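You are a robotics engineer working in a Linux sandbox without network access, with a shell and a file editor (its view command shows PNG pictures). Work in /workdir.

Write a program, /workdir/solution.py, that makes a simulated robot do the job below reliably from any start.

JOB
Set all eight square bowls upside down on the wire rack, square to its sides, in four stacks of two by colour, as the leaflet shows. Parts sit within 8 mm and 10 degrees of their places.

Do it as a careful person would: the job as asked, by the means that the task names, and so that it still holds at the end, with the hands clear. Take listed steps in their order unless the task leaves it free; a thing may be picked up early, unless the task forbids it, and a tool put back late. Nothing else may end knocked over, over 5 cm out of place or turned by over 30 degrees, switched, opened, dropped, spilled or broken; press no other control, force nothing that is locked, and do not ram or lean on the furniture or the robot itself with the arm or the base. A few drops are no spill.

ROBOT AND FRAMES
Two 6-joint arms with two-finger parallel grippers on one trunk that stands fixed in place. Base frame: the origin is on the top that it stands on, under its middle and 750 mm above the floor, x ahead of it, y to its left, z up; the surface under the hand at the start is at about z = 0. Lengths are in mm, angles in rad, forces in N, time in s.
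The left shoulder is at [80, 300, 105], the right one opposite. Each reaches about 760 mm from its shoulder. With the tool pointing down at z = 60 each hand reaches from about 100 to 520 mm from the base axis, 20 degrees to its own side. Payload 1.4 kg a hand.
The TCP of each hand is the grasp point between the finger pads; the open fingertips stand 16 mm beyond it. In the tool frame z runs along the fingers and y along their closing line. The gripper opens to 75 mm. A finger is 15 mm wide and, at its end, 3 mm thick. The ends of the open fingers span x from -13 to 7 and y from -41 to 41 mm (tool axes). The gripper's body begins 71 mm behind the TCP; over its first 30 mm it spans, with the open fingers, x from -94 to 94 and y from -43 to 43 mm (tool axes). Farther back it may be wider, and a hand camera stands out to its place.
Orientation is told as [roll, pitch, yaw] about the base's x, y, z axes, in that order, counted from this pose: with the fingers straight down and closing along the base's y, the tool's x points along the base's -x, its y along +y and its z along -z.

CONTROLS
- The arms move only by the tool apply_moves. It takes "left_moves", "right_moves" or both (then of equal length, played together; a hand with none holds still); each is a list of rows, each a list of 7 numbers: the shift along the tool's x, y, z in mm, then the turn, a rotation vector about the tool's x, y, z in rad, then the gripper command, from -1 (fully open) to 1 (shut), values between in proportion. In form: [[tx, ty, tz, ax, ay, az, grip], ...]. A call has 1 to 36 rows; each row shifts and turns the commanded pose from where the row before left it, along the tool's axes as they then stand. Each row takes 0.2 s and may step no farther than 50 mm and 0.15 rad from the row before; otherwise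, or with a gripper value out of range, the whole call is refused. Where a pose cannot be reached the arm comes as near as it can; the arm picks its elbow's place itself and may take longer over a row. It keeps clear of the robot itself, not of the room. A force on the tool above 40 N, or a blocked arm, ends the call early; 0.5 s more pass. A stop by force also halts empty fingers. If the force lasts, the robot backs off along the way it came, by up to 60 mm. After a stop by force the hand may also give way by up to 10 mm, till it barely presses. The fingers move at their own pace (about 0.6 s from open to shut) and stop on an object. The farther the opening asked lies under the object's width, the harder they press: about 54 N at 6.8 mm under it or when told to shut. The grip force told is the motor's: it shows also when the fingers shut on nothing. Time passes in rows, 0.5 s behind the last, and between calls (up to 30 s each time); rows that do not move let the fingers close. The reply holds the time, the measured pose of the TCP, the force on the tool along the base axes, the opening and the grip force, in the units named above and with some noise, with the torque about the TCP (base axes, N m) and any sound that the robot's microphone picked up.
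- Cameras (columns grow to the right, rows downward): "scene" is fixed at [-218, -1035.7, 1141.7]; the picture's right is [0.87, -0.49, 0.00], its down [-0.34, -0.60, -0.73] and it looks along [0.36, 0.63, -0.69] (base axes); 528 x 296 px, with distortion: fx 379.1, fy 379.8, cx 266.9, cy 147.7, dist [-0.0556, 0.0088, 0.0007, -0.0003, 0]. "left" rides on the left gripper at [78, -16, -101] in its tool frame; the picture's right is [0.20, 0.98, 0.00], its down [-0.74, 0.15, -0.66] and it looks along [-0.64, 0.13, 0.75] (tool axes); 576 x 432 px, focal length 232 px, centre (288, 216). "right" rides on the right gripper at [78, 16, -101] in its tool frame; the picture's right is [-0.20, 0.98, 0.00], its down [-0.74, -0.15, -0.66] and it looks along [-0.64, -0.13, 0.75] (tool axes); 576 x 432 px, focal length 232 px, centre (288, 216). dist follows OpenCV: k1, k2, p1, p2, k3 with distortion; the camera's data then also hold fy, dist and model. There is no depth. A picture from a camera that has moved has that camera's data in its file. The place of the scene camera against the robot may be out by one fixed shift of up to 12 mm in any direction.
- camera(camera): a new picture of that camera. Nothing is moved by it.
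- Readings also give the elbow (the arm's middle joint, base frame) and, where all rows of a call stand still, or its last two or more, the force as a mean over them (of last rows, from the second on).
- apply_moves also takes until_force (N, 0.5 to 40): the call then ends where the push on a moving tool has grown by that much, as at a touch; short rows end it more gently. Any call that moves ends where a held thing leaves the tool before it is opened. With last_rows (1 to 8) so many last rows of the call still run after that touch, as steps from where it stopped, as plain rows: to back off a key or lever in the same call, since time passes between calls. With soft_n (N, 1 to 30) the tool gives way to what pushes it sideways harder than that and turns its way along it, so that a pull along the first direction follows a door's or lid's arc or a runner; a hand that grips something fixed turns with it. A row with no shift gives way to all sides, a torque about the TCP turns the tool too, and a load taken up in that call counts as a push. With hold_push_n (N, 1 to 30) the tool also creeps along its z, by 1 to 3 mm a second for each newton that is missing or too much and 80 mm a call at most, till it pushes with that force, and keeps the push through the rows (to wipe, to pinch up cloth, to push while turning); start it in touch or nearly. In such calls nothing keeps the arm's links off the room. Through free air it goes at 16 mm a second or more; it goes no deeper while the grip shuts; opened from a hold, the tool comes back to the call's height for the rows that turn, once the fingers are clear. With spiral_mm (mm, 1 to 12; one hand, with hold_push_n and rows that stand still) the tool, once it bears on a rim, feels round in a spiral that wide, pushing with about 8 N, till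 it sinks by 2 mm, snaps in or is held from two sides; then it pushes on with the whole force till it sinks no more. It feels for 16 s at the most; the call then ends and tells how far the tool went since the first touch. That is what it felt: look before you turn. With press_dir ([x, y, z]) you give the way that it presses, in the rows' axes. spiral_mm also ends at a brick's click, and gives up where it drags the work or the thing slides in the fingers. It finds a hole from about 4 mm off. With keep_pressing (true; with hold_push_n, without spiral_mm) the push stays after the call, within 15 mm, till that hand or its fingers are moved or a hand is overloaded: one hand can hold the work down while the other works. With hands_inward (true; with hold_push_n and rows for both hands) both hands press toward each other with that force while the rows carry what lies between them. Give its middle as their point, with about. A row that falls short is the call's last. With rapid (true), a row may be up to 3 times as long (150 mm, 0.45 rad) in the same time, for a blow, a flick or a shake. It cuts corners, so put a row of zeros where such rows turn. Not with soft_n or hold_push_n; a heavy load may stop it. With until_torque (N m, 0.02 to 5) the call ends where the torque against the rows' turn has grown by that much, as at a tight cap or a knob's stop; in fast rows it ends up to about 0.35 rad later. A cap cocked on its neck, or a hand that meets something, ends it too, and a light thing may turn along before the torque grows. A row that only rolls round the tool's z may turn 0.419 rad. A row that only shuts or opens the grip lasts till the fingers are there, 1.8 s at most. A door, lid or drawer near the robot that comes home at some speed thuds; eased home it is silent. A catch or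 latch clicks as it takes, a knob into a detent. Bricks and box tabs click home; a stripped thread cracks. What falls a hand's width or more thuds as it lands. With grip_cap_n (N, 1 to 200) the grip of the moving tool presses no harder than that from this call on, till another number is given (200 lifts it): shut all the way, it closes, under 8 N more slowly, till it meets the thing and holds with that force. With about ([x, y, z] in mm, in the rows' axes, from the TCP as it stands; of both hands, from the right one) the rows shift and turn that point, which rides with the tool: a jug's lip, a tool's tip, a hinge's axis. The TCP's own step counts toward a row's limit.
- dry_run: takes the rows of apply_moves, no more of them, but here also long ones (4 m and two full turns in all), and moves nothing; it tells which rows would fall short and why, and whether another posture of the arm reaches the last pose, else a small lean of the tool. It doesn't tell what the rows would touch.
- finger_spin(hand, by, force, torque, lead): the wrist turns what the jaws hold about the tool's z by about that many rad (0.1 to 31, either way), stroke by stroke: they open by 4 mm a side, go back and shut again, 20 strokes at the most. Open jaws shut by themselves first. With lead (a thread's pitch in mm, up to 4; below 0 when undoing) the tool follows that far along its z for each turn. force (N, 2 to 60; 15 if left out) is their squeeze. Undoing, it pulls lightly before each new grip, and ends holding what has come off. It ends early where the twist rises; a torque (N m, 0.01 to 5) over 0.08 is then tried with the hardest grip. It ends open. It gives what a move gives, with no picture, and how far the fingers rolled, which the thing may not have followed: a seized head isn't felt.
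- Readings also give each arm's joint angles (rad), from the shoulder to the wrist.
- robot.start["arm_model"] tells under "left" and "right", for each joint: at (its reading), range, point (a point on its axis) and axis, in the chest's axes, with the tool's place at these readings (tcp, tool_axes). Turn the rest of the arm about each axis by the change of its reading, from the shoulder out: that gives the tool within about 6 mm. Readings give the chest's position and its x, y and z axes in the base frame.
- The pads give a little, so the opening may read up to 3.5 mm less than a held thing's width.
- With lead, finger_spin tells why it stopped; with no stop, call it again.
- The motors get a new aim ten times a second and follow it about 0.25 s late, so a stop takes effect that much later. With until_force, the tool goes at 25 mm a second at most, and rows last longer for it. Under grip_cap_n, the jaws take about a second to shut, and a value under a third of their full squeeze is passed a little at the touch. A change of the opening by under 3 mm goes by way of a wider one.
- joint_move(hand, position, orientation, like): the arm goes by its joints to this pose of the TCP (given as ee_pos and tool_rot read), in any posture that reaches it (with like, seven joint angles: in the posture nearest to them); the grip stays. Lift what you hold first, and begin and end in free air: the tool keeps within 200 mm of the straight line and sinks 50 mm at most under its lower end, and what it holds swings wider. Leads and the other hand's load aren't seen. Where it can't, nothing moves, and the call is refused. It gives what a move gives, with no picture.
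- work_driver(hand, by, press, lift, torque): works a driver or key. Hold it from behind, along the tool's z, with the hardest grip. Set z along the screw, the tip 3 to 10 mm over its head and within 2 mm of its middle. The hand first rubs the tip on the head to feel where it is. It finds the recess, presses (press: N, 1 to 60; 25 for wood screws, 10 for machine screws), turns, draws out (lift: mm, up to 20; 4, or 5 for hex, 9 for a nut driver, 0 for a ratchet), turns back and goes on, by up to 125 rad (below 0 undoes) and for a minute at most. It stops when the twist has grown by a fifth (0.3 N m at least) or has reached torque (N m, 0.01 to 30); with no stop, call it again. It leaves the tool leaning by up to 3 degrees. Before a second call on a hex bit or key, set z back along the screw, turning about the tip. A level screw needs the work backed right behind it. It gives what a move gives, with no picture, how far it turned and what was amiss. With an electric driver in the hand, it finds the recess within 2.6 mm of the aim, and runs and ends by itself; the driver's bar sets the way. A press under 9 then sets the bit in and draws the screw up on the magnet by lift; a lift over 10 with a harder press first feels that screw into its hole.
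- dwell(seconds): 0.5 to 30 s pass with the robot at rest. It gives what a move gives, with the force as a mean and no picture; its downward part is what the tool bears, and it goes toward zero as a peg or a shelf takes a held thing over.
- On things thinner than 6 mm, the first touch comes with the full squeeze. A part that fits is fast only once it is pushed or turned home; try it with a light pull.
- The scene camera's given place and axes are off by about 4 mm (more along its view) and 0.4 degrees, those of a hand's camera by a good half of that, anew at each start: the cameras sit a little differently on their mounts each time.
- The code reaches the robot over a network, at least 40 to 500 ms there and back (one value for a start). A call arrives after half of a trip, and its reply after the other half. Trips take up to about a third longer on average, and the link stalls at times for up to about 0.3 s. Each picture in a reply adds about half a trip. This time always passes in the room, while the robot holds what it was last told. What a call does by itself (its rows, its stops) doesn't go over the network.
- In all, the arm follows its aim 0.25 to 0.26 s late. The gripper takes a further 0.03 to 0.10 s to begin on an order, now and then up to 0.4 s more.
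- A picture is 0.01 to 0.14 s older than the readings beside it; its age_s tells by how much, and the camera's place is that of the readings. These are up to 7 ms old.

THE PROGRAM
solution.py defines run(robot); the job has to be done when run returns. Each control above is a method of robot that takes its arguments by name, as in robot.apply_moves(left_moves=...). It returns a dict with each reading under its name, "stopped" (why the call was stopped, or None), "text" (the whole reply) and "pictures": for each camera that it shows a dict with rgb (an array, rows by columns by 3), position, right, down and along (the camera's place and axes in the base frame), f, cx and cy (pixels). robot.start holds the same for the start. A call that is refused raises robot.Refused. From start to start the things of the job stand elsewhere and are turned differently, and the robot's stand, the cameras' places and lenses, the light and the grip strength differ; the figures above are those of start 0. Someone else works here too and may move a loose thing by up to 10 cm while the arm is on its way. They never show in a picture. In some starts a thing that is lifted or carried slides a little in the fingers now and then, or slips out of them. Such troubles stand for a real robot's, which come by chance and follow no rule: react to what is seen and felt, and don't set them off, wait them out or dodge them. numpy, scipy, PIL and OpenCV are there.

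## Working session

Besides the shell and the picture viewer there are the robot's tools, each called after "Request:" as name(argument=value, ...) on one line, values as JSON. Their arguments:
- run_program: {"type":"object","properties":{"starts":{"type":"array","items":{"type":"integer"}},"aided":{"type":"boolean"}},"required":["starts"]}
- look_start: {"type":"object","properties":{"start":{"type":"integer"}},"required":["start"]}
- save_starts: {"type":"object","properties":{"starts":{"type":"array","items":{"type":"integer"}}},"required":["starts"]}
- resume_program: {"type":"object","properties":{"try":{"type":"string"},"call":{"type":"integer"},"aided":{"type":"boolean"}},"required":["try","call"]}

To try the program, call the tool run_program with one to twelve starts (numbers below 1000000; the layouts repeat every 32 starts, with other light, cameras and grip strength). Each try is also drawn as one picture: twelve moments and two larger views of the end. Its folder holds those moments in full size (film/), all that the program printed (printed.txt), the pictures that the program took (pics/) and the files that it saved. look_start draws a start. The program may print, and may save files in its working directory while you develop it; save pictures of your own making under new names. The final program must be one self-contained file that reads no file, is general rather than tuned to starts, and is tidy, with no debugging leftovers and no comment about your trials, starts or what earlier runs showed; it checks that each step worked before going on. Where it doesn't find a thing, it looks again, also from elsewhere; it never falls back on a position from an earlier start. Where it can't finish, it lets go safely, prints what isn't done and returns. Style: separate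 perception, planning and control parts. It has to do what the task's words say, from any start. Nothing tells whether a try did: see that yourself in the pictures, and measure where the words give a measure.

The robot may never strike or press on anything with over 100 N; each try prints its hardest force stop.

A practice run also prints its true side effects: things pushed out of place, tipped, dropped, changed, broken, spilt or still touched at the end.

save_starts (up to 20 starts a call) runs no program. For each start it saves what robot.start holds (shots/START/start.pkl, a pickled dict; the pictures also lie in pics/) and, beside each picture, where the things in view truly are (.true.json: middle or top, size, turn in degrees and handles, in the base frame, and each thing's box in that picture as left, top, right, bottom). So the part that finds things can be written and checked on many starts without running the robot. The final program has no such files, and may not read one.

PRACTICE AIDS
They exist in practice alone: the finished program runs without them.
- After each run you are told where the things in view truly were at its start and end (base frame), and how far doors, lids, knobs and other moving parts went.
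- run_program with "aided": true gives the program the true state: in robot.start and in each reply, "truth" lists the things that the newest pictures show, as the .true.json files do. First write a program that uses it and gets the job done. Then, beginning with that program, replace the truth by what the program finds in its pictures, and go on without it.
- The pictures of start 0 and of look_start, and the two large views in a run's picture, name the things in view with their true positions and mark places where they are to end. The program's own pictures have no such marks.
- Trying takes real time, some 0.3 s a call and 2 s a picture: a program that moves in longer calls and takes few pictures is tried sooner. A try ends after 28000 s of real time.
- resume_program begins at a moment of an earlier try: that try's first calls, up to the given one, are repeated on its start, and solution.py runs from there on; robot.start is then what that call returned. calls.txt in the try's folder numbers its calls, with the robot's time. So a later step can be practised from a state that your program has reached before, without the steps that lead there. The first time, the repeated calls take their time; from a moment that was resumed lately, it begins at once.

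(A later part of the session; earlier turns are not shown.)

```bash
cd /workdir; cat src/a_geometry.py src/b1_things.py src/b2_robot.py
```

```text
"""Sets eight square bowls upside down on the wire rack, in four stacks of two by colour.

One hand pinches a bowl's wall and turns it over. The other takes it by its base and sets it on
the rack, while the first one watches. Lengths are in mm and angles in rad.
"""
import collections
import copy
import itertools

import cv2
import numpy as np
from scipy import ndimage
from scipy.spatial.transform import Rotation


class Setback(Exception):
    """A step did not go as planned; what is seen and felt decides how to go on."""


class NoWay(Setback):
    """No free posture or path was found, and nothing has moved."""


# ----------------------------------------------------------------------------
# Geometry: a pose is a 4x4 matrix, a doubt the covariance of a small step of it
# ----------------------------------------------------------------------------

def frame(rot=np.eye(3), pos=(0, 0, 0)):
    pose = np.zeros(np.broadcast_shapes(np.shape(rot)[:-2], np.shape(pos)[:-1]) + (4, 4))
    pose[..., :3, :3], pose[..., :3, 3], pose[..., 3, 3] = rot, pos, 1
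    return pose


def shift(x=0.0, y=0.0, z=0.0):
    return frame(pos=np.stack(np.broadcast_arrays(x, y, z), -1))


def turn(x=0.0, y=0.0, z=0.0):
    return frame(Rotation.from_rotvec(np.stack(np.broadcast_arrays(x, y, z), -1)).as_matrix())


def inverse(pose):
    back = np.swapaxes(pose[..., :3, :3], -1, -2)
    return frame(back, -(back @ pose[..., :3, 3:])[..., 0])


def carry(pose, points):
    return np.asarray(points, float) @ pose[:3, :3].T + pose[:3, 3]


def step_between(a, b):
    """Shift and rotation vector, along the axes of a, that lead from a to b."""
    delta = inverse(a) @ b
    return np.concatenate([delta[..., :3, 3], Rotation.from_matrix(delta[..., :3, :3]).as_rotvec()], -1)


def stepped(pose, step):
    return pose @ frame(Rotation.from_rotvec(step[..., 3:]).as_matrix(), step[..., :3])


def apart(a, b):
    """Distance in mm and angle in degrees between poses."""
    cosine = ((a[..., :3, :3] * b[..., :3, :3]).sum(axis=(-2, -1)) - 1) / 2
    return np.linalg.norm(a[..., :3, 3] - b[..., :3, 3], axis=-1), np.degrees(np.arccos(np.clip(cosine, -1, 1)))


def unit(vectors):
    vectors = np.asarray(vectors, float)
    return vectors / np.maximum(np.linalg.norm(vectors, axis=-1, keepdims=True), 1e-9)


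def lattice(*axes):
    return np.array(list(itertools.product(*axes)), float)


def doubt(mm, degrees):
    """The doubt of a pose that is known to about so many mm and degrees."""
    return np.diag(np.r_[np.broadcast_to(mm, 3), np.radians(np.broadcast_to(degrees, 3))] ** 2)


def handed_on(frame_doubt, pose):
    """What the doubt of a frame means for a body at that pose in it."""
    back = inverse(pose)
    rot, cross = back[:3, :3], np.cross(back[:3, 3], back[:3, :3].T).T
    lever = np.block([[rot, cross], [np.zeros((3, 3)), rot]])
    return lever @ frame_doubt @ lever.T
# ----------------------------------------------------------------------------
# The things of the job
# ----------------------------------------------------------------------------

# The shades of each colour as chroma; blue turns teal in the light that a green bowl throws on it.
COLOURS = {"pink": [(0.42, 0.01)], "yellow": [(0.49, 0.38)], "green": [(-0.02, 0.68)],
           "blue": [(-0.45, -0.2), (-0.4, 0.04)]}
BOWL_HEIGHT = 44.0
NESTING = 10.0
# Height over the foot, half width and squareness of the outer wall.
BOWL_PROFILE = np.array([(-0.3, 25, 5.2), (2, 26.6, 4.6), (3.5, 29.7, 4.4), (6, 33.0, 4.15), (9, 35.6, 3.8),
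                         (13, 38.2, 3.45), (18, 40.5, 3.1), (25, 42.8, 3.0), (34, 45.1, 2.95), (42.4, 46.8, 2.82)])
UPSIDE_DOWN = turn(x=np.pi)
QUARTERS = turn(z=np.arange(4) * np.pi / 2)

# The rack's frame lies on the table under its middle, with y along the wires.
RACK_BARS = np.array([
    (-105.5, 155.4, 160.2, 105.5, 166.6, 171), (-105.5, -163.4, 160.2, 105.5, -152.2, 171),
    (96.2, -152.4, 145.2, 103.8, 155.6, 152.6), (-104, -152.4, 144.9, -96.6, 155.6, 152.1),
    (94.8, 154.6, 5, 105.5, 165.6, 160), (94.5, -163.7, 5, 105.5, -152.6, 160),
    (-105.5, 154.6, 5, -95, 165.9, 160), (-105.5, -163.7, 5, -94.8, -152.6, 160)]).reshape(-1, 2, 3)
RACK_HALF = np.array([105.5, 165.0])
WIRE_PITCH, WIRE_RADIUS, WIRE_HEIGHT = 16.57, 1.4, 148.0
RACK_WIRES = np.array([((x, -143, WIRE_HEIGHT), (x, 153, WIRE_HEIGHT)) for x in 78.8 - WIRE_PITCH * np.arange(11)]
                      + [((-95, y, 145.3), (95, y, 145.3)) for y in (138.6, -43.1, -132.3)])
DECK = WIRE_HEIGHT + WIRE_RADIUS

# The leaflet: where the stacks stand on the rack, and the order of colours and layers.
STACKS = {"blue": (48, -55), "pink": (48, 63), "green": (-48, -55), "yellow": (-48, 63)}
ORDER = [(colour, layer) for layer in (0, 1) for colour in STACKS]


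def bowl_shape(count=64):
    """Points all over a bowl's outer wall. Its frame lies in its middle, with z toward its mouth."""
    angles = np.arange(count) * 2 * np.pi / count
    height, half, power = BOWL_PROFILE.T[..., None]
    radius = half / (np.abs(np.cos(angles)) ** power + np.abs(np.sin(angles)) ** power) ** (1 / power)
    points = np.stack([radius * np.cos(angles), radius * np.sin(angles), height + 0 * angles - BOWL_HEIGHT / 2], -1)
    return points.reshape(-1, 3)


BOWL_SHAPE = bowl_shape()
PAIR_SHAPE = np.vstack([BOWL_SHAPE, BOWL_SHAPE[-64:] + (0, 0, NESTING)])


def resting(x, y, support, yaw, mouth_up):
    """The pose of a bowl that lies flat at that height."""
    return shift(x, y, support + BOWL_HEIGHT / 2) @ turn(z=yaw) @ (np.eye(4) if mouth_up else UPSIDE_DOWN)


def alike(pose, model):
    """Of a bowl's four like poses, the one nearest to a model."""
    poses = pose @ QUARTERS
    return poses[np.argmin(apart(model, poses)[1])]
# ----------------------------------------------------------------------------
# The robot's shape and kinematics
# ----------------------------------------------------------------------------

HANDS = ("left", "right")
OTHER = {"left": "right", "right": "left"}
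TOOL_DOWN = np.diag([-1.0, 1.0, -1.0])
WIDE_OPEN = 75.0
# Along the tool's z: a finger's far and near edge in x, and its thickness.
FINGER = np.array([(14.6, -7.1, 5.85, 2.5), (9.9, -11.0, 5.93, 3.36), (-0.1, -19.2, 6.1, 4.98),
                   (-13.1, -29.9, 6.3, 7.21), (-28.1, -42.2, 6.56, 13.24), (-43.1, -54.5, 6.8, 19.26),
                   (-57.0, -66.0, 7.0, 27.0), (-72.0, -75.0, -6.0, 26.0)])
GRIPPER_BODY = lattice((-80, -12), (-50, 50), (-68, -100))
ARM_BALLS = 10


def finger_corners(opening, side, heights):
    """Corners of a finger's sections in the tool frame: inner far, inner near, outer near, outer far."""
    far, near, thick = (np.interp(-np.asarray(heights), -FINGER[:, 0], FINGER[:, k]) for k in (1, 2, 3))
    inner = side * (opening / 2 + 0.029 * (FINGER[0, 0] - heights))
    outer = side * (opening / 2 + thick)
    return np.stack([np.c_[x, y, heights] for x, y in ((far, inner), (near, inner), (near, outer), (far, outer))], 1)


def hand_bodies(opening):
    """The hand as convex bodies in the tool frame."""
    bodies = [GRIPPER_BODY]
    for side in (1, -1):
        corners = finger_corners(opening, side, FINGER[:, 0])
        bodies += [corners[a:b].reshape(-1, 3) for a, b in ((0, 4), (3, 8))]
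    return bodies


def wrist_balls(hand):
    """Balls (x, y, z, radius) that cover a hand's motor and camera, in its tool frame."""
    side = -1 if hand == "left" else 1
    return np.array([(-44, 0, -118, 32), (-44, 0, -150, 32), (88, 18 * side, -112, 20)]
                    + [(x, 0.2 * x * side, -114, 11) for x in (0, 20, 40, 60)])


def hand_balls(hand, opening):
    """Balls that cover a whole hand."""
    balls = [(x, y, -86, 27) for x in (-68, -20) for y in (-22, 22)]
    for x, out, z, radius in ((0, 1, 11, 6), (-8, 2, 5, 7), (0, 2, -2, 7), (-17, 3, -8, 8), (-2, 3, -15, 9),
                              (-27, 5, -20, 9), (-3, 7, -31, 11), (-22, 7, -33, 12), (-40, 8, -37, 12),
                              (-7, 12, -54, 16), (-32, 12, -56, 16), (-55, 12, -56, 16)):
        balls += [(x, way * (opening / 2 + out), z, radius) for way in (1, -1)]
    return np.vstack([wrist_balls(hand), balls])


class Kinematics:
    """One arm, with the joints: swing, shoulder, elbow, wrist pitch, wrist yaw, roll."""

    def __init__(self, start, hand):
        model = start["arm_model"][hand]
        used = [0, 1, 3, 4, 5, 6]
        chest = np.array(start["chest position"]).round()
        points = np.array(model["point"])[used] + chest
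        axes = unit(np.array(model["axis"])[used])
        reads, ranges = np.array(model["at"])[used], np.array(model["range"])[used]
        tool = frame(np.array(model["tool_axes"]).T, np.array(model["tcp"]) + chest)
        wrist = points[5] + axes[5] * ((points[4] - points[5]) @ axes[5])
        self.base = np.r_[points[0, :2], points[1, 2]]
        self.reach = np.linalg.norm(points[1, :2] - points[0, :2])
        self.upper = np.linalg.norm(points[2] - points[1])
        self.fore = np.linalg.norm(points[3] - points[2])
        self.neck = np.linalg.norm(wrist - points[3])
        self.offsets, self.stand = np.zeros(6), shift(*self.base)
        self.tip = shift(*(carry(inverse(tool), wrist) * [-1, 0, -1]))
        sense = np.sign([axes[0, 2], 1, 1, 1, -axes[4] @ tool[:3, 0], axes[5] @ tool[:3, 2]])
        ends = self.joints(tool)[:, None] + sense[:, None] * (ranges - reads[:, None])
        self.low, self.high = ends.min(axis=1), ends.max(axis=1)
        self.low[2] = max(self.low[2], 0.3)

    def corrected(self, errors):
        """The same arm with offsets of its joints, a step of its stand and a step of its tool."""
        arm = copy.copy(self)
        arm.offsets, arm.stand, arm.tip = errors[:6], stepped(self.stand, errors[6:12]), stepped(self.tip, errors[12:])
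        return arm

    def joints(self, poses):
        """Joint angles for tool poses; NaN where the arm is too short."""
        poses = inverse(self.stand) @ poses @ inverse(self.tip)
        rot, wrist = poses[..., :3, :3], poses[..., :3, 3]
        swing = np.arctan2(wrist[..., 1], wrist[..., 0])
        out = np.stack([np.cos(swing), np.sin(swing), 0 * swing], -1)
        side = np.stack([-np.sin(swing), np.cos(swing), 0 * swing], -1)
        along = rot[..., 2]
        yaw = np.arcsin(np.clip((along * side).sum(-1), -1, 1))
        pitch = (np.arctan2((along * out).sum(-1), along[..., 2]) + np.pi / 2) % (2 * np.pi) - np.pi / 2
        hinge = np.cos(pitch)[..., None] * out - np.sin(pitch)[..., None] * np.array([0, 0, 1.0])
        roll = np.arctan2(-(rot[..., 1] * hinge).sum(-1), (rot[..., 0] * hinge).sum(-1))
        r = np.hypot(wrist[..., 0], wrist[..., 1]) - self.reach - self.neck * np.sin(pitch)
        z = wrist[..., 2] - self.neck * np.cos(pitch)
        bend = (r * r + z * z - self.upper ** 2 - self.fore ** 2) / (2 * self.upper * self.fore)
        elbow = np.where(np.abs(bend) <= 1, np.arccos(np.clip(bend, -1, 1)), np.nan)
        shoulder = np.arctan2(r, z) - np.arctan2(self.fore * np.sin(elbow), self.upper + self.fore * np.cos(elbow))
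        return np.stack([swing, shoulder, elbow, pitch - shoulder - elbow, yaw, roll], -1) - self.offsets

    def chain(self, joints):
        """Shoulder, elbow, knuckle and wrist points, the wrist yaw's axis and the tool's pose."""
        swing, shoulder, elbow, pitch, yaw, roll = np.moveaxis(joints + self.offsets, -1, 0)[..., None]
        ahead, left, up, origin = self.stand[:3].T
        out, side = np.cos(swing) * ahead + np.sin(swing) * left, np.cos(swing) * left - np.sin(swing) * ahead

        def leaning(angle):
            return np.sin(angle) * out + np.cos(angle) * up

        pitch = shoulder + elbow + pitch
        points = [origin + self.reach * out]
        for length, angle in ((self.upper, shoulder), (self.fore, shoulder + elbow), (self.neck, pitch)):
            points.append(points[-1] + length * leaning(angle))
        hinge = leaning(pitch + np.pi / 2)
        along = np.cos(yaw) * leaning(pitch) + np.sin(yaw) * side
        x_axis = np.cos(roll) * hinge + np.sin(roll) * np.cross(along, hinge)
        return points, hinge, frame(np.stack([x_axis, np.cross(along, x_axis), along], -1), points[-1]) @ self.tip

    def pose(self, joints):
        return self.chain(joints)[2]

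    def slack(self, joints):
        """The least distance of any joint from an end of its range."""
        return np.nan_to_num(np.minimum(joints - self.low, self.high - joints).min(-1), nan=-1.0)

    def balls(self, joints, on_hand):
        """Middles and radii of balls that cover the arm and what its hand bears, for any number of postures."""
        (shoulder, elbow, knuckle, wrist), hinge, poses = self.chain(joints)
        spots = [(shoulder + (elbow - shoulder) * t, 46) for t in (0.5, 0.75)]
        spots += [(elbow + (knuckle - elbow) * t, r) for t, r in ((0, 60), (0.25, 66), (0.5, 56), (0.75, 46), (1, 42))]
        spots += [(wrist - 48 * hinge, 38), (0.5 * (wrist + knuckle) - 25 * hinge, 36), (wrist, 34)]
        hand = on_hand[:, :3] @ np.swapaxes(poses[..., :3, :3], -1, -2) + poses[..., None, :3, 3]
        middles = np.concatenate([np.stack([spot for spot, _ in spots], -2), hand], -2)
        return middles, np.r_[[radius for _, radius in spots], on_hand[:, 3]]
```

```bash
cd /workdir; cat src/c5_world.py src/c6_world.py
```

```text
SIGHT = 580.0


class Limb:
    """What is known of one arm: its kinematics as told and as calibrated, its posture and its camera."""

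    def __init__(self, start, name):
        self.name = name
        self.told = self.model = Kinematics(start, name)
        self.note(start)
        view = View(start["pictures"][name])
        self.white = view.white
        self.told_mount = inverse(self.tool) @ view.pose
        self.mount = find_camera_mount(view, self.tool, self.width)

    def note(self, reading):
        rot = Rotation.from_euler("xyz", reading[self.name + "_tool_rot"]).as_matrix() @ TOOL_DOWN
        self.joints = self.told.joints(frame(rot, reading[self.name + "_ee_pos"]))
        self.width = reading[self.name + "_grip_width"]
        self.angles = reading[self.name + "_joint angles"]

    @property
    def tool(self):
        return self.model.pose(self.joints)

    def bodies(self):
        """The arm and its hand as convex bodies in the base frame; the hand's come first."""
        spokes = unit(lattice((-1, 0, 1), (-1, 0, 1), (-1, 0, 1)))
        balls = zip(*self.model.balls(self.joints, wrist_balls(self.name)))
        tool = self.tool
        return [carry(tool, body) for body in hand_bodies(self.width)] + [m + r * spokes for m, r in balls]


class Calibration:
    """The errors of both arms and the rack's place, estimated together from sightings of the rack."""

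    ARM = np.r_[np.radians([2.0] * 6), [6.0] * 3, np.radians([0.5] * 3), [1.0] * 3, np.radians([0.3] * 3)]
    RACK = np.array([25.0, 25.0, 0.1])
    CREEP = np.r_[0.02 * ARM, 0.02 * ARM, 0.3, 0.3, 0.001]

    def __init__(self):
        self.state = np.zeros(39)
        self.doubt = np.diag(np.r_[self.ARM, self.ARM, self.RACK] ** 2)

    @staticmethod
    def arm(limb, state):
        return limb.told.corrected(state[18 * HANDS.index(limb.name):][:18])

    @staticmethod
    def rack(state):
        return shift(*state[36:38]) @ turn(z=state[38])

    def move_rack(self, pose):
        """Forgets where the rack was, and takes it to be near that pose."""
        self.state[36:] = *pose[:2, 3], np.arctan2(pose[1, 0], pose[0, 0])
        self.doubt[36:], self.doubt[:, 36:] = 0, 0
        self.doubt[36:, 36:] = np.diag(self.RACK ** 2)

    def expect(self, limb, state):
        """The rack's pose in a hand's camera, and its slopes by the state."""
        poses = np.array([inverse(self.arm(limb, s).pose(limb.joints) @ limb.mount) @ self.rack(s)
                          for s in np.vstack([state, state + 1e-4 * np.eye(len(state))])])
        return poses[0], step_between(poses[0], poses[1:]).T / 1e-4

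    def update(self, limb, seen, noise):
        """An iterated Kalman step for one sighting."""
        state, before = self.state, self.doubt + np.diag(self.CREEP ** 2)
        for _ in range(3):
            expected, slopes = self.expect(limb, state)
            gain = before @ slopes.T @ np.linalg.inv(slopes @ before @ slopes.T + noise)
            state = self.state + gain @ (step_between(expected, seen) + slopes @ (state - self.state))
        after = before - gain @ slopes @ before
        self.state, self.doubt = state, (after + after.T) / 2


class HandView(View):
    """A hand's picture, with its camera's pose as calibrated and the arms as they stood before it."""

    def __init__(self, picture, limb, other):
        super().__init__(picture, limb.white)
        limb.joints = limb.told.joints(self.pose @ inverse(limb.told_mount))
        self.limb, self.pose = limb, limb.tool @ limb.mount
        self.doubt, self.on_rack = doubt(2.0, 0.6), False
        self.own_hand = self.covered([self.own(body) for body in limb.bodies()[:10]], 2)
        self.other_arm = [self.own(body) for body in other.bodies()]

    def own(self, points):
        """Points of the base frame in the camera's frame."""
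        return carry(inverse(self.pose), points)

    def arms(self, within=np.inf):
        """Mask of the own hand, and of what is nearer than so far of the other arm."""
        near = [body for body in self.other_arm if np.linalg.norm(body.mean(axis=0)) < within]
        return self.own_hand | self.covered(near, 2)

    def ray(self, pixel):
        return self.pose[:3, :3] @ unit(self.rays(pixel))

    def in_plain_sight(self, points):
        """At which points a bowl would have been found in this picture."""
        self.hidden = cv2.dilate(self.arms(), np.ones((31, 31)))
        points = self.own(points)
        near = (points[:, 2] > 80) & (np.linalg.norm(points, axis=1) < SIGHT - 60)
        return near & self.shows(self.project(points), 45)


class Bowl:
    """A bowl. While a limb holds it, local is its pose in that tool's frame; else in the base frame."""

    def __init__(self, colour, pose, pose_doubt=None, support=None):
        self.colour, self.local, self.doubt, self.support = colour, pose, pose_doubt, support
        self.holder = self.grasp = None
        self.sightings, self.misses, self.tried = 0, 0, []
        self.placed = self.given_up = False

    @property
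    def pose(self):
        return self.local if self.holder is None else self.holder.tool @ self.local

    @property
    def middle(self):
        return self.pose[:3, 3]

    @property
    def mouth_up(self):
        return self.pose[2, 2] > 0

    @property
    def body(self):
        return carry(self.pose, BOWL_SHAPE[::4])

    def taken(self, limb, grasp):
        self.local, self.holder, self.grasp = inverse(grasp.held), limb, grasp
        self.support, self.placed, self.tried, self.misses = None, False, [], 0

    def move_to(self, pose):
        self.local = pose if self.holder is None else inverse(self.holder.tool) @ pose

    def levelled(self, support):
        """Its pose if it lay flat at that height."""
        pose = self.pose
        edge = pose[:2, np.argmin(np.abs(pose[2, :2]))]
        return alike(resting(*pose[:2, 3], support, np.arctan2(edge[1], edge[0]), self.mouth_up), pose)
class World:
    """Where the arms, the rack and the bowls are, as the hands' cameras tell."""

    CAMERA = doubt(1.0, 0.25)
    SLIDE = doubt((5, 1.5, 5), (3, 9, 3))
    LYING = doubt((0, 0, 0.7), (0.7, 0.7, 0))
    NUDGED, SHIFTED, TUMBLED = doubt((2, 2, 0), (0, 0, 3)), doubt((15, 15, 0), (0, 0, 15)), doubt(15, 25)
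    TUMBLES = np.array([turn(z=heading) @ turn(y=tilt) @ turn(z=twist) for twist in (0, np.pi / 4)
                        for tilt, count in ((0, 1), (0.7, 5), (1.6, 6), (2.5, 6), (np.pi, 1))
                        for heading in np.arange(count) * 2 * np.pi / count])

    def __init__(self, start):
        self.limbs = {name: Limb(start, name) for name in HANDS}
        self.calibration = Calibration()
        self.rack = None
        self.bowls, self.lost = [], []
        self.glimpses = collections.deque(maxlen=5)
        self.between_hands = shift(*np.mean([limb.tool[:2, 3] for limb in self.limbs.values()], axis=0))

    @property
    def rack_guess(self):
        """Where to look for the rack."""
        return self.between_hands if self.rack is None else self.rack

    def forget(self, bowl):
        self.bowls.remove(bowl)
        self.lost.append(bowl.middle)

    def drop(self, limb):
        """Notes that a hand holds nothing."""
        bowl = self.held_by(limb)
        if bowl is not None:
            print(f"the {bowl.colour} bowl has slipped from the {limb.name} hand")
            self.forget(bowl)

    def other(self, limb):
        return self.limbs[OTHER[limb.name]]

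    def held_by(self, limb):
        return next((bowl for bowl in self.bowls if bowl.holder is limb), None)

    def missing(self):
        return [colour for colour in STACKS for _ in range(2 - sum(b.colour == colour for b in self.bowls))]

    def twin(self, bowl):
        return next((other for other in self.bowls if other.colour == bowl.colour and other is not bowl), None)

    def over_deck(self, point, beyond=0.0):
        return self.rack is not None and (np.abs(carry(inverse(self.rack), point)[:2]) < RACK_HALF + beyond).all()

    def on_rack(self, bowl):
        return bowl.holder is None and bowl.middle[2] > DECK and self.over_deck(bowl.middle, 30)

    def uncovered(self):
        return [bowl for bowl in self.bowls if not any(self.covers(upper, bowl) for upper in self.bowls)]

    def covers(self, upper, lower):
        """Whether one bowl lies in or on another."""
        offset = upper.middle - lower.middle
        return upper.holder is None and offset[2] > NESTING / 2 and np.hypot(*offset[:2]) < 30 + 2 * offset[2] < 140

    def nested_under(self, bowl):
        """The bowl's twin, if the two make a stack upside down."""
        twin = self.twin(bowl)
        if twin is None or bowl.holder or twin.holder or bowl.mouth_up:
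            return None
        return twin if np.linalg.norm(carry(bowl.pose, (0, 0, NESTING)) - twin.middle) < 0.7 * NESTING else None

    def expect_rack(self, view):
        """Masks what hides the rack, and gives its expected pose in the camera's frame and the doubt of that."""
        view.hidden = view.arms() | cv2.dilate((view.likeness("any") > 0.6).astype(np.uint8), np.ones((5, 5)))
        expected, slopes = self.calibration.expect(view.limb, self.calibration.state)
        return expected, slopes @ self.calibration.doubt @ slopes.T + handed_on(view.doubt, expected)

    def note_rack(self, view, fit):
        """Calibrates on a sighting of the rack; the bowls on it go along with it."""
        calibration = self.calibration
        calibration.update(view.limb, fit.pose, fit.doubt + handed_on(self.CAMERA, fit.pose))
        rack = calibration.rack(calibration.state)
        for bowl in filter(self.on_rack, self.bowls):
            bowl.local = rack @ inverse(self.rack) @ bowl.local
        self.rack = rack
        for limb in self.limbs.values():
            limb.model = calibration.arm(limb, calibration.state)
        view.pose, view.doubt, view.on_rack = rack @ inverse(fit.pose), self.CAMERA, True

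    def sight_rack(self, view, widely=False):
        """Finds the rack where it is expected, or widely round there."""
        if self.rack is None:
            if not widely:
                return False
            self.calibration.move_rack(self.rack_guess)
        expected, known = self.expect_rack(view)
        loose = known + handed_on(doubt(3, 1), expected)
        if widely:
            x, y = lattice(range(-135, 136, 45), range(-135, 136, 45)).T
            yaw = 0.15 * np.resize([-1, 1], len(x)) * (self.rack is not None)
            guesses = inverse(view.pose) @ self.rack_guess @ shift(x, y) @ turn(z=yaw)
            fit = find_rack(view, guesses, loose + doubt((20, 20, 0), (0, 0, 6)), (36, 8))
        else:
            fit = find_rack(view, [expected], loose, (36, 8) if np.trace(known[:3, :3]) > 150 else (14, 6))
        if not fit.matched > RACK_MATCH:
            return False
        if self.rack is None or fit.surprises(expected, known):
            self.calibration.move_rack(view.pose @ fit.pose)
        self.note_rack(view, fit)
        return True

    def rack_unchanged(self, view):
        """A quick check from close by: whether the rack and the bowls on it show where they are expected."""
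        expected, known = self.expect_rack(view)
        fit = fit_rack(view, expected, known, (8,))
        if not fit.matched > RACK_MATCH or fit.surprises(expected, known):
            return False
        for bowl in filter(self.on_rack, self.bowls):
            self.hide_before(view, bowl, [self.nested_under(bowl)])
            pose = inverse(view.pose) @ bowl.pose
            if bowl_share(view, pose) > 0.3 and bowl_share(view, pose, bowl.colour) < 0.65:
                return False
        self.note_rack(view, fit)
        return True

    def hide_before(self, view, bowl, ignoring=()):
        """Masks what stands before a bowl, and bowls of its colour that would blur its outline."""
        distance = np.linalg.norm(view.own(bowl.middle))
        view.hidden = view.arms(distance + 15)
        if bowl.middle[2] < DECK and bowl.holder is None:
            view.hidden |= view.covered([view.own(carry(self.rack, lattice(*bar.T))) for bar in RACK_BARS], 1)
        own = view.covered([view.own(bowl.body)])
        for other in self.bowls:
            if other is not bowl and other not in ignoring:
                if other.colour == bowl.colour:
                    view.hidden |= cv2.dilate(view.covered([view.own(other.body)]) & ~own, np.ones((3, 3)))
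                elif np.linalg.norm(view.own(other.middle)) < distance:
                    view.hidden |= view.covered([view.own(other.body)], 2)

    def fit(self, view, bowl, pose_doubt, ignoring=(), shape=BOWL_SHAPE):
        """Fits a bowl to a picture, starting from where it is taken to be."""
        self.hide_before(view, bowl, ignoring)
        guess = inverse(view.pose) @ (bowl.pose if bowl.support is None else bowl.levelled(bowl.support))
        if bowl.holder is not view.limb:
            pose_doubt = pose_doubt + handed_on(view.doubt, guess)
        return fit_bowl(view, bowl.colour, guess, pose_doubt, shape)

    def note_bowl(self, view, bowl, fit):
        bowl.move_to(view.pose @ fit.pose)
        bowl.doubt, bowl.sightings = fit.doubt + handed_on(self.CAMERA, fit.pose), bowl.sightings + 1

    def lying_at(self, view, colour, pixel, ignoring, or_pair):
        """What best explains a patch of a colour: a bowl flat on the table or the rack, or a stack of two there."""
        ray, best = view.ray(pixel), (Fit(None, None, 0.0, 0.0), None)
        for support in (0.0, DECK, DECK + NESTING)[:2 + or_pair]:
            distance = (support + BOWL_HEIGHT / 2 - view.pose[2, 3]) / ray[2]
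            point = view.pose[:3, 3] + distance * ray
            if not 80 < distance < SIGHT or support and not self.over_deck(point):
                continue
            shape, ways_up = (PAIR_SHAPE, [False]) if support > DECK else (BOWL_SHAPE, [True, False])
            for mouth_up, yaw in itertools.product(ways_up, (0, np.pi / 6, np.pi / 3)):
                bowl = Bowl(colour, resting(*point[:2], support, yaw, mouth_up), support=support)
                fit = self.fit(view, bowl, self.LYING + self.SHIFTED, ignoring, shape)
                if fit.seen > 0.5 and fit.matched > best[0].matched and bowl_share(view, fit.pose, colour) > 0.75:
                    best = fit, support
        return best

    def pair_up(self, bowl, paired):
        """Notes that a bowl's twin lies nested under it, or that it does not."""
        twin = self.twin(bowl)
        if paired:
            if twin is None:
                twin = Bowl(bowl.colour, None)
                self.bowls.append(twin)
            twin.local, twin.doubt, twin.support = bowl.pose @ shift(z=NESTING), bowl.doubt, None
        elif twin is not None and np.linalg.norm(twin.middle - bowl.middle) < 2 * NESTING:
            self.forget(twin)

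    def track(self, view, bowl):
        """Fits a known bowl anew. Tells whether that worked, or None if the picture does not tell."""
        inner = self.nested_under(bowl)
        self.hide_before(view, bowl, [inner])
        guess = inverse(view.pose) @ bowl.pose
        if bowl_share(view, guess) < 0.5:
            return None
        bare = bowl_share(view, guess, "any") < 0.6
        known = bowl.doubt if bowl.support is None else self.LYING
        if bowl.holder is not None:
            known = handed_on(self.SLIDE, bowl.local)
        shape, paired = (BOWL_SHAPE, None) if inner is None else (PAIR_SHAPE, True)
        fit = self.fit(view, bowl, known + self.NUDGED, [inner], shape)
        if fit.matched < 0.85:
            fit = max(fit, self.fit(view, bowl, known + self.SHIFTED, [inner], shape), key=lambda f: f.matched)
        if fit.matched < 0.85 and bowl.holder is None:
            rival, support = self.lying_at(view, bowl.colour, view.project(fit.pose[:3, 3]), [bowl, inner],
                                           inner is not None or self.twin(bowl) is None)
            if rival.matched > max(fit.matched + 0.1, 0.8):
                fit, bowl.support, paired = rival, support, support > DECK
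        if fit.seen < 0.3 or fit.matched < 0.7:
            return False if bare else None
        self.note_bowl(view, bowl, fit)
        bowl.misses = 0
        if paired is not None:
            self.pair_up(bowl, paired)
        return True

    def tumbled_at(self, colour, *glimpses):
        """A bowl in any pose that explains patches in two pictures, if their rays cross."""
        (first, ray), (second, other_ray) = glimpses
        eyes, rays = np.array([first.pose[:3, 3], second.pose[:3, 3]]), np.array([ray, other_ray])
        distances = np.linalg.lstsq(np.c_[ray, -other_ray], eyes[1] - eyes[0], rcond=None)[0]
        points = eyes + distances[:, None] * rays
        if ray @ other_ray > 0.97 or np.linalg.norm(points[0] - points[1]) > 35 \
                or not 80 < distances.min() <= distances.max() < SIGHT or not 0 < points[0, 2] < DECK + 130:
            return None
        best = 0.75, None
        for tumble in self.TUMBLES:
            bowl, matches = Bowl(colour, shift(*points.mean(axis=0)) @ tumble, self.TUMBLED), []
            for view, slack in ((first, 0), (second, 0.1), (first, 0), (second, 0)):
                fit = self.fit(view, bowl, bowl.doubt + slack * self.TUMBLED)
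                if fit.seen < 0.35 or fit.matched < 0.5 or bowl_share(view, fit.pose, colour) < 0.75:
                    break
                self.note_bowl(view, bowl, fit)
                matches.append(fit.matched)
            else:
                best = max(best, (min(matches[2:]), bowl), key=lambda option: option[0])
        return best[1]

    def candidates(self, view, colour):
        """Bowls that would explain the patches of a colour which no known bowl explains."""
        known = view.covered([view.own(bowl.body) for bowl in self.bowls if bowl.colour == colour], 2)
        pixels = find_patches(view, colour, known)
        for pixel in pixels:
            fit, support = self.lying_at(view, colour, pixel, [], self.missing().count(colour) == 2)
            if fit.seen > 0.55 and fit.matched > 0.8:
                bowl = Bowl(colour, None, support=support)
                self.note_bowl(view, bowl, fit)
                yield bowl
        rays = [ray for ray in map(view.ray, pixels) if ray[2] < -0.25][:2]
        earlier = [(old, ray) for its_colour, old, ray in self.glimpses if its_colour == colour]
        if not any(old is view for old, _ in earlier):
            self.glimpses.extend((colour, view, ray) for ray in rays)
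            for ray, glimpse in itertools.product(rays, reversed(earlier)):
                yield self.tumbled_at(colour, glimpse, (view, ray))

    def discover(self, view, colour):
        """Looks for a bowl of that colour that is not yet known, and gives it."""
        for bowl in filter(None, self.candidates(view, colour)):
            if all(np.linalg.norm(bowl.middle - other.middle) > 0.7 * NESTING for other in self.bowls):
                self.bowls.append(bowl)
                if bowl.support == DECK + NESTING:
                    self.pair_up(bowl, True)
                return bowl
        return None

    def come_to_rest(self, bowl):
        """Notes that a bowl lies flat once it was seen so twice."""
        if bowl.holder is None and bowl.support is None and bowl.sightings >= 2:
            for support in (0.0, DECK, DECK + NESTING):
                distance, angle = apart(bowl.pose, bowl.levelled(support))
                if distance < 4 and angle < 6:
                    bowl.support = support

    def sight_bowls(self, view, target=None):
        """Follows the known bowls, forgets those that are gone and looks for the missing. Gives those it saw."""
        seen = []
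        for bowl in sorted(self.bowls, key=lambda b: apart(b.pose, view.pose)[0]):
            out_of_sight = self.on_rack(bowl) and not view.on_rack or apart(bowl.pose, view.pose)[0] > SIGHT
            if bowl is not target and (bowl.holder or out_of_sight) or bowl not in self.uncovered():
                continue
            verdict = self.track(view, bowl)
            if verdict:
                seen.append(bowl)
                self.come_to_rest(bowl)
            elif verdict is not None and bowl.holder is None:
                self.forget(bowl)
        for colour in self.missing():
            if colour in self.missing() and (bowl := self.discover(view, colour)):
                seen.append(bowl)
        return seen
```

```bash
cd /workdir; sed -n '/^ 75 /,/^137 /p' runs/029_start3/trace.txt | cut -c1-190 | grep -vE "settle|hover|relax" | head -60; cat dev/see.py dev/why.py
```

```text
 75  150.0   grip right 67.0 73.4 48.6 [8.1, -5.6, 6.3] 0.8s other 2.4
 77  152.4 !! apply_moves 6.9 66.5 stopped in row 1 (right hand): the held thing left the tool; the comma []
 77  152.4 PRINT rig
 77  152.4 == recover
 78  153.7   grip left 0.0 6.1 49.7 [0.1, 0.1, 1.0] 1.3s other 66.5
 79  154.8   grip right 75.0 74.6 0.1 [1.1, -0.2, 1.1] 1.1s other 6.1
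 83  160.0 == hand_over left blue
 83  160.0   plan tilt 119 [ 8.  7. 49.] turn 69
 86  166.6   trk left blue True m 0.96 s 0.77 n1 est [ 47.9 -34.  271.4] tilt 122 err [ 0.9  3.  -0.6] ttilt 123 ('inhand', [12.0, -1.8, 17.8, 6.2, 8.0, -0.4], 'w', 6.1)
 86  166.6 PRINT the blue bowl has slid in the fingers
 86  166.6 == recover
 86  166.6 == hand_over left blue
 86  166.6   plan tilt 120 [-0.  4. 49.] turn 66
 88  169.2   trk left blue True m 0.96 s 0.77 n1 est [ 49.9 -50.2 265.7] tilt 121 err [-2.1  0.8 -0.3] ttilt 121 ('inhand', [11.9, -2.1, 19.1, 7.2, 8.0, -0.2], 'w', 6.1)
 92  174.9   trk right blue True m 0.83 s 0.48 n2 est [ 51.8 -53.5 220.8] tilt 121 err [-1.2 -0.5  0.8] ttilt 120 ('inhand', [11.7, -3.3, 16.0, 5.6, 3.7, -2.4], 'w', 6.1)
 95  177.5   trk right blue True m 0.84 s 0.82 n2 est [ 51.6 -50.9 220.7] tilt 121 err [-1.4  2.1  0.7] ttilt 120 ('inhand', [11.0, -3.5, 19.9, 7.3, 5.7, -1.0], 'w', 6.1)
 97  180.2   grip right 67.0 66.8 0.9 [5.3, -1.7, 2.7] 1.1s other 6.1
 99  182.5   grip right 75.0 74.3 0.0 [0.5, -0.5, 0.5] 1.1s other 6.2
101  185.0   grip right 67.0 71.4 47.0 [4.8, -2.2, 1.6] 1.4s other 5.9
103  187.7   grip right 75.0 75.0 0.0 [1.4, -0.5, 1.3] 1.4s other 5.9
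105  189.8   grip right 67.0 71.8 47.0 [8.2, -0.9, 2.1] 1.0s other 5.9
107  192.4   grip right 75.0 74.8 0.0 [3.0, -1.0, 2.4] 1.3s other 5.9
109  194.8 !! apply_moves 5.9 67.3 stopped in row 1 (right hand): the held thing left the tool; the comma []
109  194.8 PRINT stopped in row 1 (right hand): the held thing left the tool; the commanded pose is now the measured one
109  194.8 == recover
110  195.7   grip right 75.0 75.0 0.0 [1.9, 0.1, 0.9] 0.9s other 5.9
114  201.3 == hand_over left blue
114  201.3   plan tilt 94 [-14.  15.  76.] turn 91
117  212.9   trk left blue True m 0.98 s 0.76 n1 est [ 31.9 -38.4 303.9] tilt 93 err [-1.1  0.6  1.9] ttilt 92 ('inhand', [12.1, -2.1, 20.8, 7.9, 6.7, -0.6], 'w', 5.9)
120  220.7   trk right blue True m 0.85 s 0.61 n2 est [ 35.4 -40.3 248.8] tilt 92 err [-2.6  2.7  1.8] ttilt 93 ('inhand', [11.4, -4.0, 20.1, 6.0, 7.7, -1.6], 'w', 5.9)
120  220.7   trk right pink True m 0.83 s 0.85 n14 est [  22.4 -245.1   25.8] tilt 1 err [-0.6  1.9  3.8] ttilt 0 0.0
123  223.6   trk right blue True m 0.77 s 0.78 n2 est [ 41.6 -43.6 248.2] tilt 94 err [ 3.6 -0.6  1.2] ttilt 93 ('inhand', [13.1, 2.9, 18.9, 6.1, 5.8, -1.6], 'w', 5.9)
123  223.6   trk right pink True m 0.72 s 0.66 n14 est [  27.9 -250.7   21.4] tilt 0 err [ 4.9 -3.7 -0.6] ttilt 0 0.0
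123  223.6   trk right yellow None m 0.67 s 0.05 n14 est [  43.2 -373.9   23.1] tilt 0 err [-0.8  0.1  1.1] ttilt 0 0.0
123  223.6 PRINT the blue bowl lies elsewhere than planned
123  223.6 == recover
125  227.6 == hand_over left blue
125  227.6   plan tilt 123 [-4.  1. 49.] turn 64
129  243.4   trk left blue True m 0.98 s 0.77 n1 est [ 44.1 -54.5 275.3] tilt 123 err [-0.9  0.5  0.3] ttilt 123 ('inhand', [11.7, -2.0, 19.1, 7.5, 8.3, 0.0], 'w', 5.9)
132  248.2   trk right blue True m 0.81 s 0.44 n2 est [ 42.5 -59.2 223.2] tilt 121 err [-4.5 -3.2  0.2] ttilt 123 ('inhand', [13.1, -2.9, 12.8, 5.3, 12.8, -2.7], 'w', 5.9)
135  251.1   trk right blue True m 0.80 s 0.79 n2 est [ 45.5 -55.2 223.6] tilt 123 err [-1.5  0.8  0.6] ttilt 123 ('inhand', [11.8, -2.9, 17.1, 5.8, 5.5, -1.6], 'w', 5.9)
135  251.1 PRINT the blue bowl lies elsewhere than planned
135  251.1 == recover
137  254.5 == set_down left blue
from lib import *
import lib
def load(run,n):
    d=(glob.glob(f'/workdir/runs/{run}*/views/{n:04d}.pkl')+glob.glob(f'{run}/views/{n:04d}.pkl'))[0]
    W,h,pic,tr=pickle.load(open(d,'rb')); l=W.limbs[h]
    W.__dict__.setdefault('glimpses',collections.deque(maxlen=5)); W.__dict__.setdefault('lost',[])
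    for b in W.bowls: b.__dict__.setdefault('misses',0); b.__dict__.setdefault('given_up',False)
    return W,l,HandView(pic,l,W.other(l)),tr
def show(run,ns,cols=2,sc=1.0,over=True):
    ims=[]
    for n in ns:
        W,l,v,tr=load(run,n); im=overlay(v,W,sc) if over else cv2.resize(v.rgb[::-1,::-1,::-1].astype('u1'),None,fx=sc,fy=sc)
        cv2.putText(im,f'{n} {l.name}',(5,18),0,.6,(0,0,255),2); ims.append(im)
    grid(ims,cols)
def crop(v,X,im,sc,size=130):
    c=v.project(X[:3,3]); c=(c+.5)*sc
    return cv2.getRectSubPix(im,(int(2*size*sc),int(1.6*size*sc)),tuple(map(float,c)))[::-1,::-1].copy()
if __name__=='__main__':
    ns=list(map(int,sys.argv[2:])); show(sys.argv[1],ns,1 if len(ns)==1 else 2 if len(ns)<5 else 3,2. if len(ns)==1 else 1.,not os.environ.get('RAW'))
from see import *
def why(run,n,colour,sc=2.2):
    W,l,v,tr=load(run,n); b=max([b for b in W.bowls if b.colour==colour and not any(W.covers(u,b) for u in W.bowls)],key=lambda b:(b.holder is not None)*(os.environ.get('HELD') is not None)*999-np.linalg.norm(v.own(b.middle))+300*W.on_rack(b)*(os.environ.get('TABLE') is None))
    inner=W.nested_under(b); sh=BOWL_SHAPE if inner is None else PAIR_SHAPE; fit=W.fit(v,b,doubt(3,2),[inner],sh)
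    im=cv2.resize((255*(v.rgb[...,::-1].clip(0,255)/255)**.8).astype('u1'),None,fx=sc,fy=sc,interpolation=cv2.INTER_CUBIC)
    lk=cv2.cvtColor(cv2.resize((v.likeness(colour).clip(0,1)*255).astype('u1'),None,fx=sc,fy=sc),cv2.COLOR_GRAY2BGR)
    _,px,nr=bowl_outline(v,fit.pose,shape=sh); g,t=find_bowl_edges(v,colour,px,nr,2); seen=v.shows(px+4*nr)&v.shows(px-4*nr)
    for p,gg,tt,s in zip(px,g,t,seen):
        for i in (im,lk): cv2.circle(i,tuple(np.round((p+.5)*sc-.5).astype(int)),1,(255,255,0) if not s else (0,255,0) if tt>.4 and abs(gg)<1.5 else (0,0,255),-1)
    size=232*62/fit.pose[2,3]; o=[cv2.resize(crop(v,fit.pose,i,sc,size),(380,304)) for i in (im,lk)]
    cv2.putText(o[0],f'{run[-6:]} {n} {fit.matched:.2f}',(5,18),0,.6,(0,0,255),2); return np.hstack(o)
if __name__=='__main__':
    grid([why(a.split(':')[0],int(a.split(':')[1]),a.split(':')[2]) for a in sys.argv[1:]],2)
```

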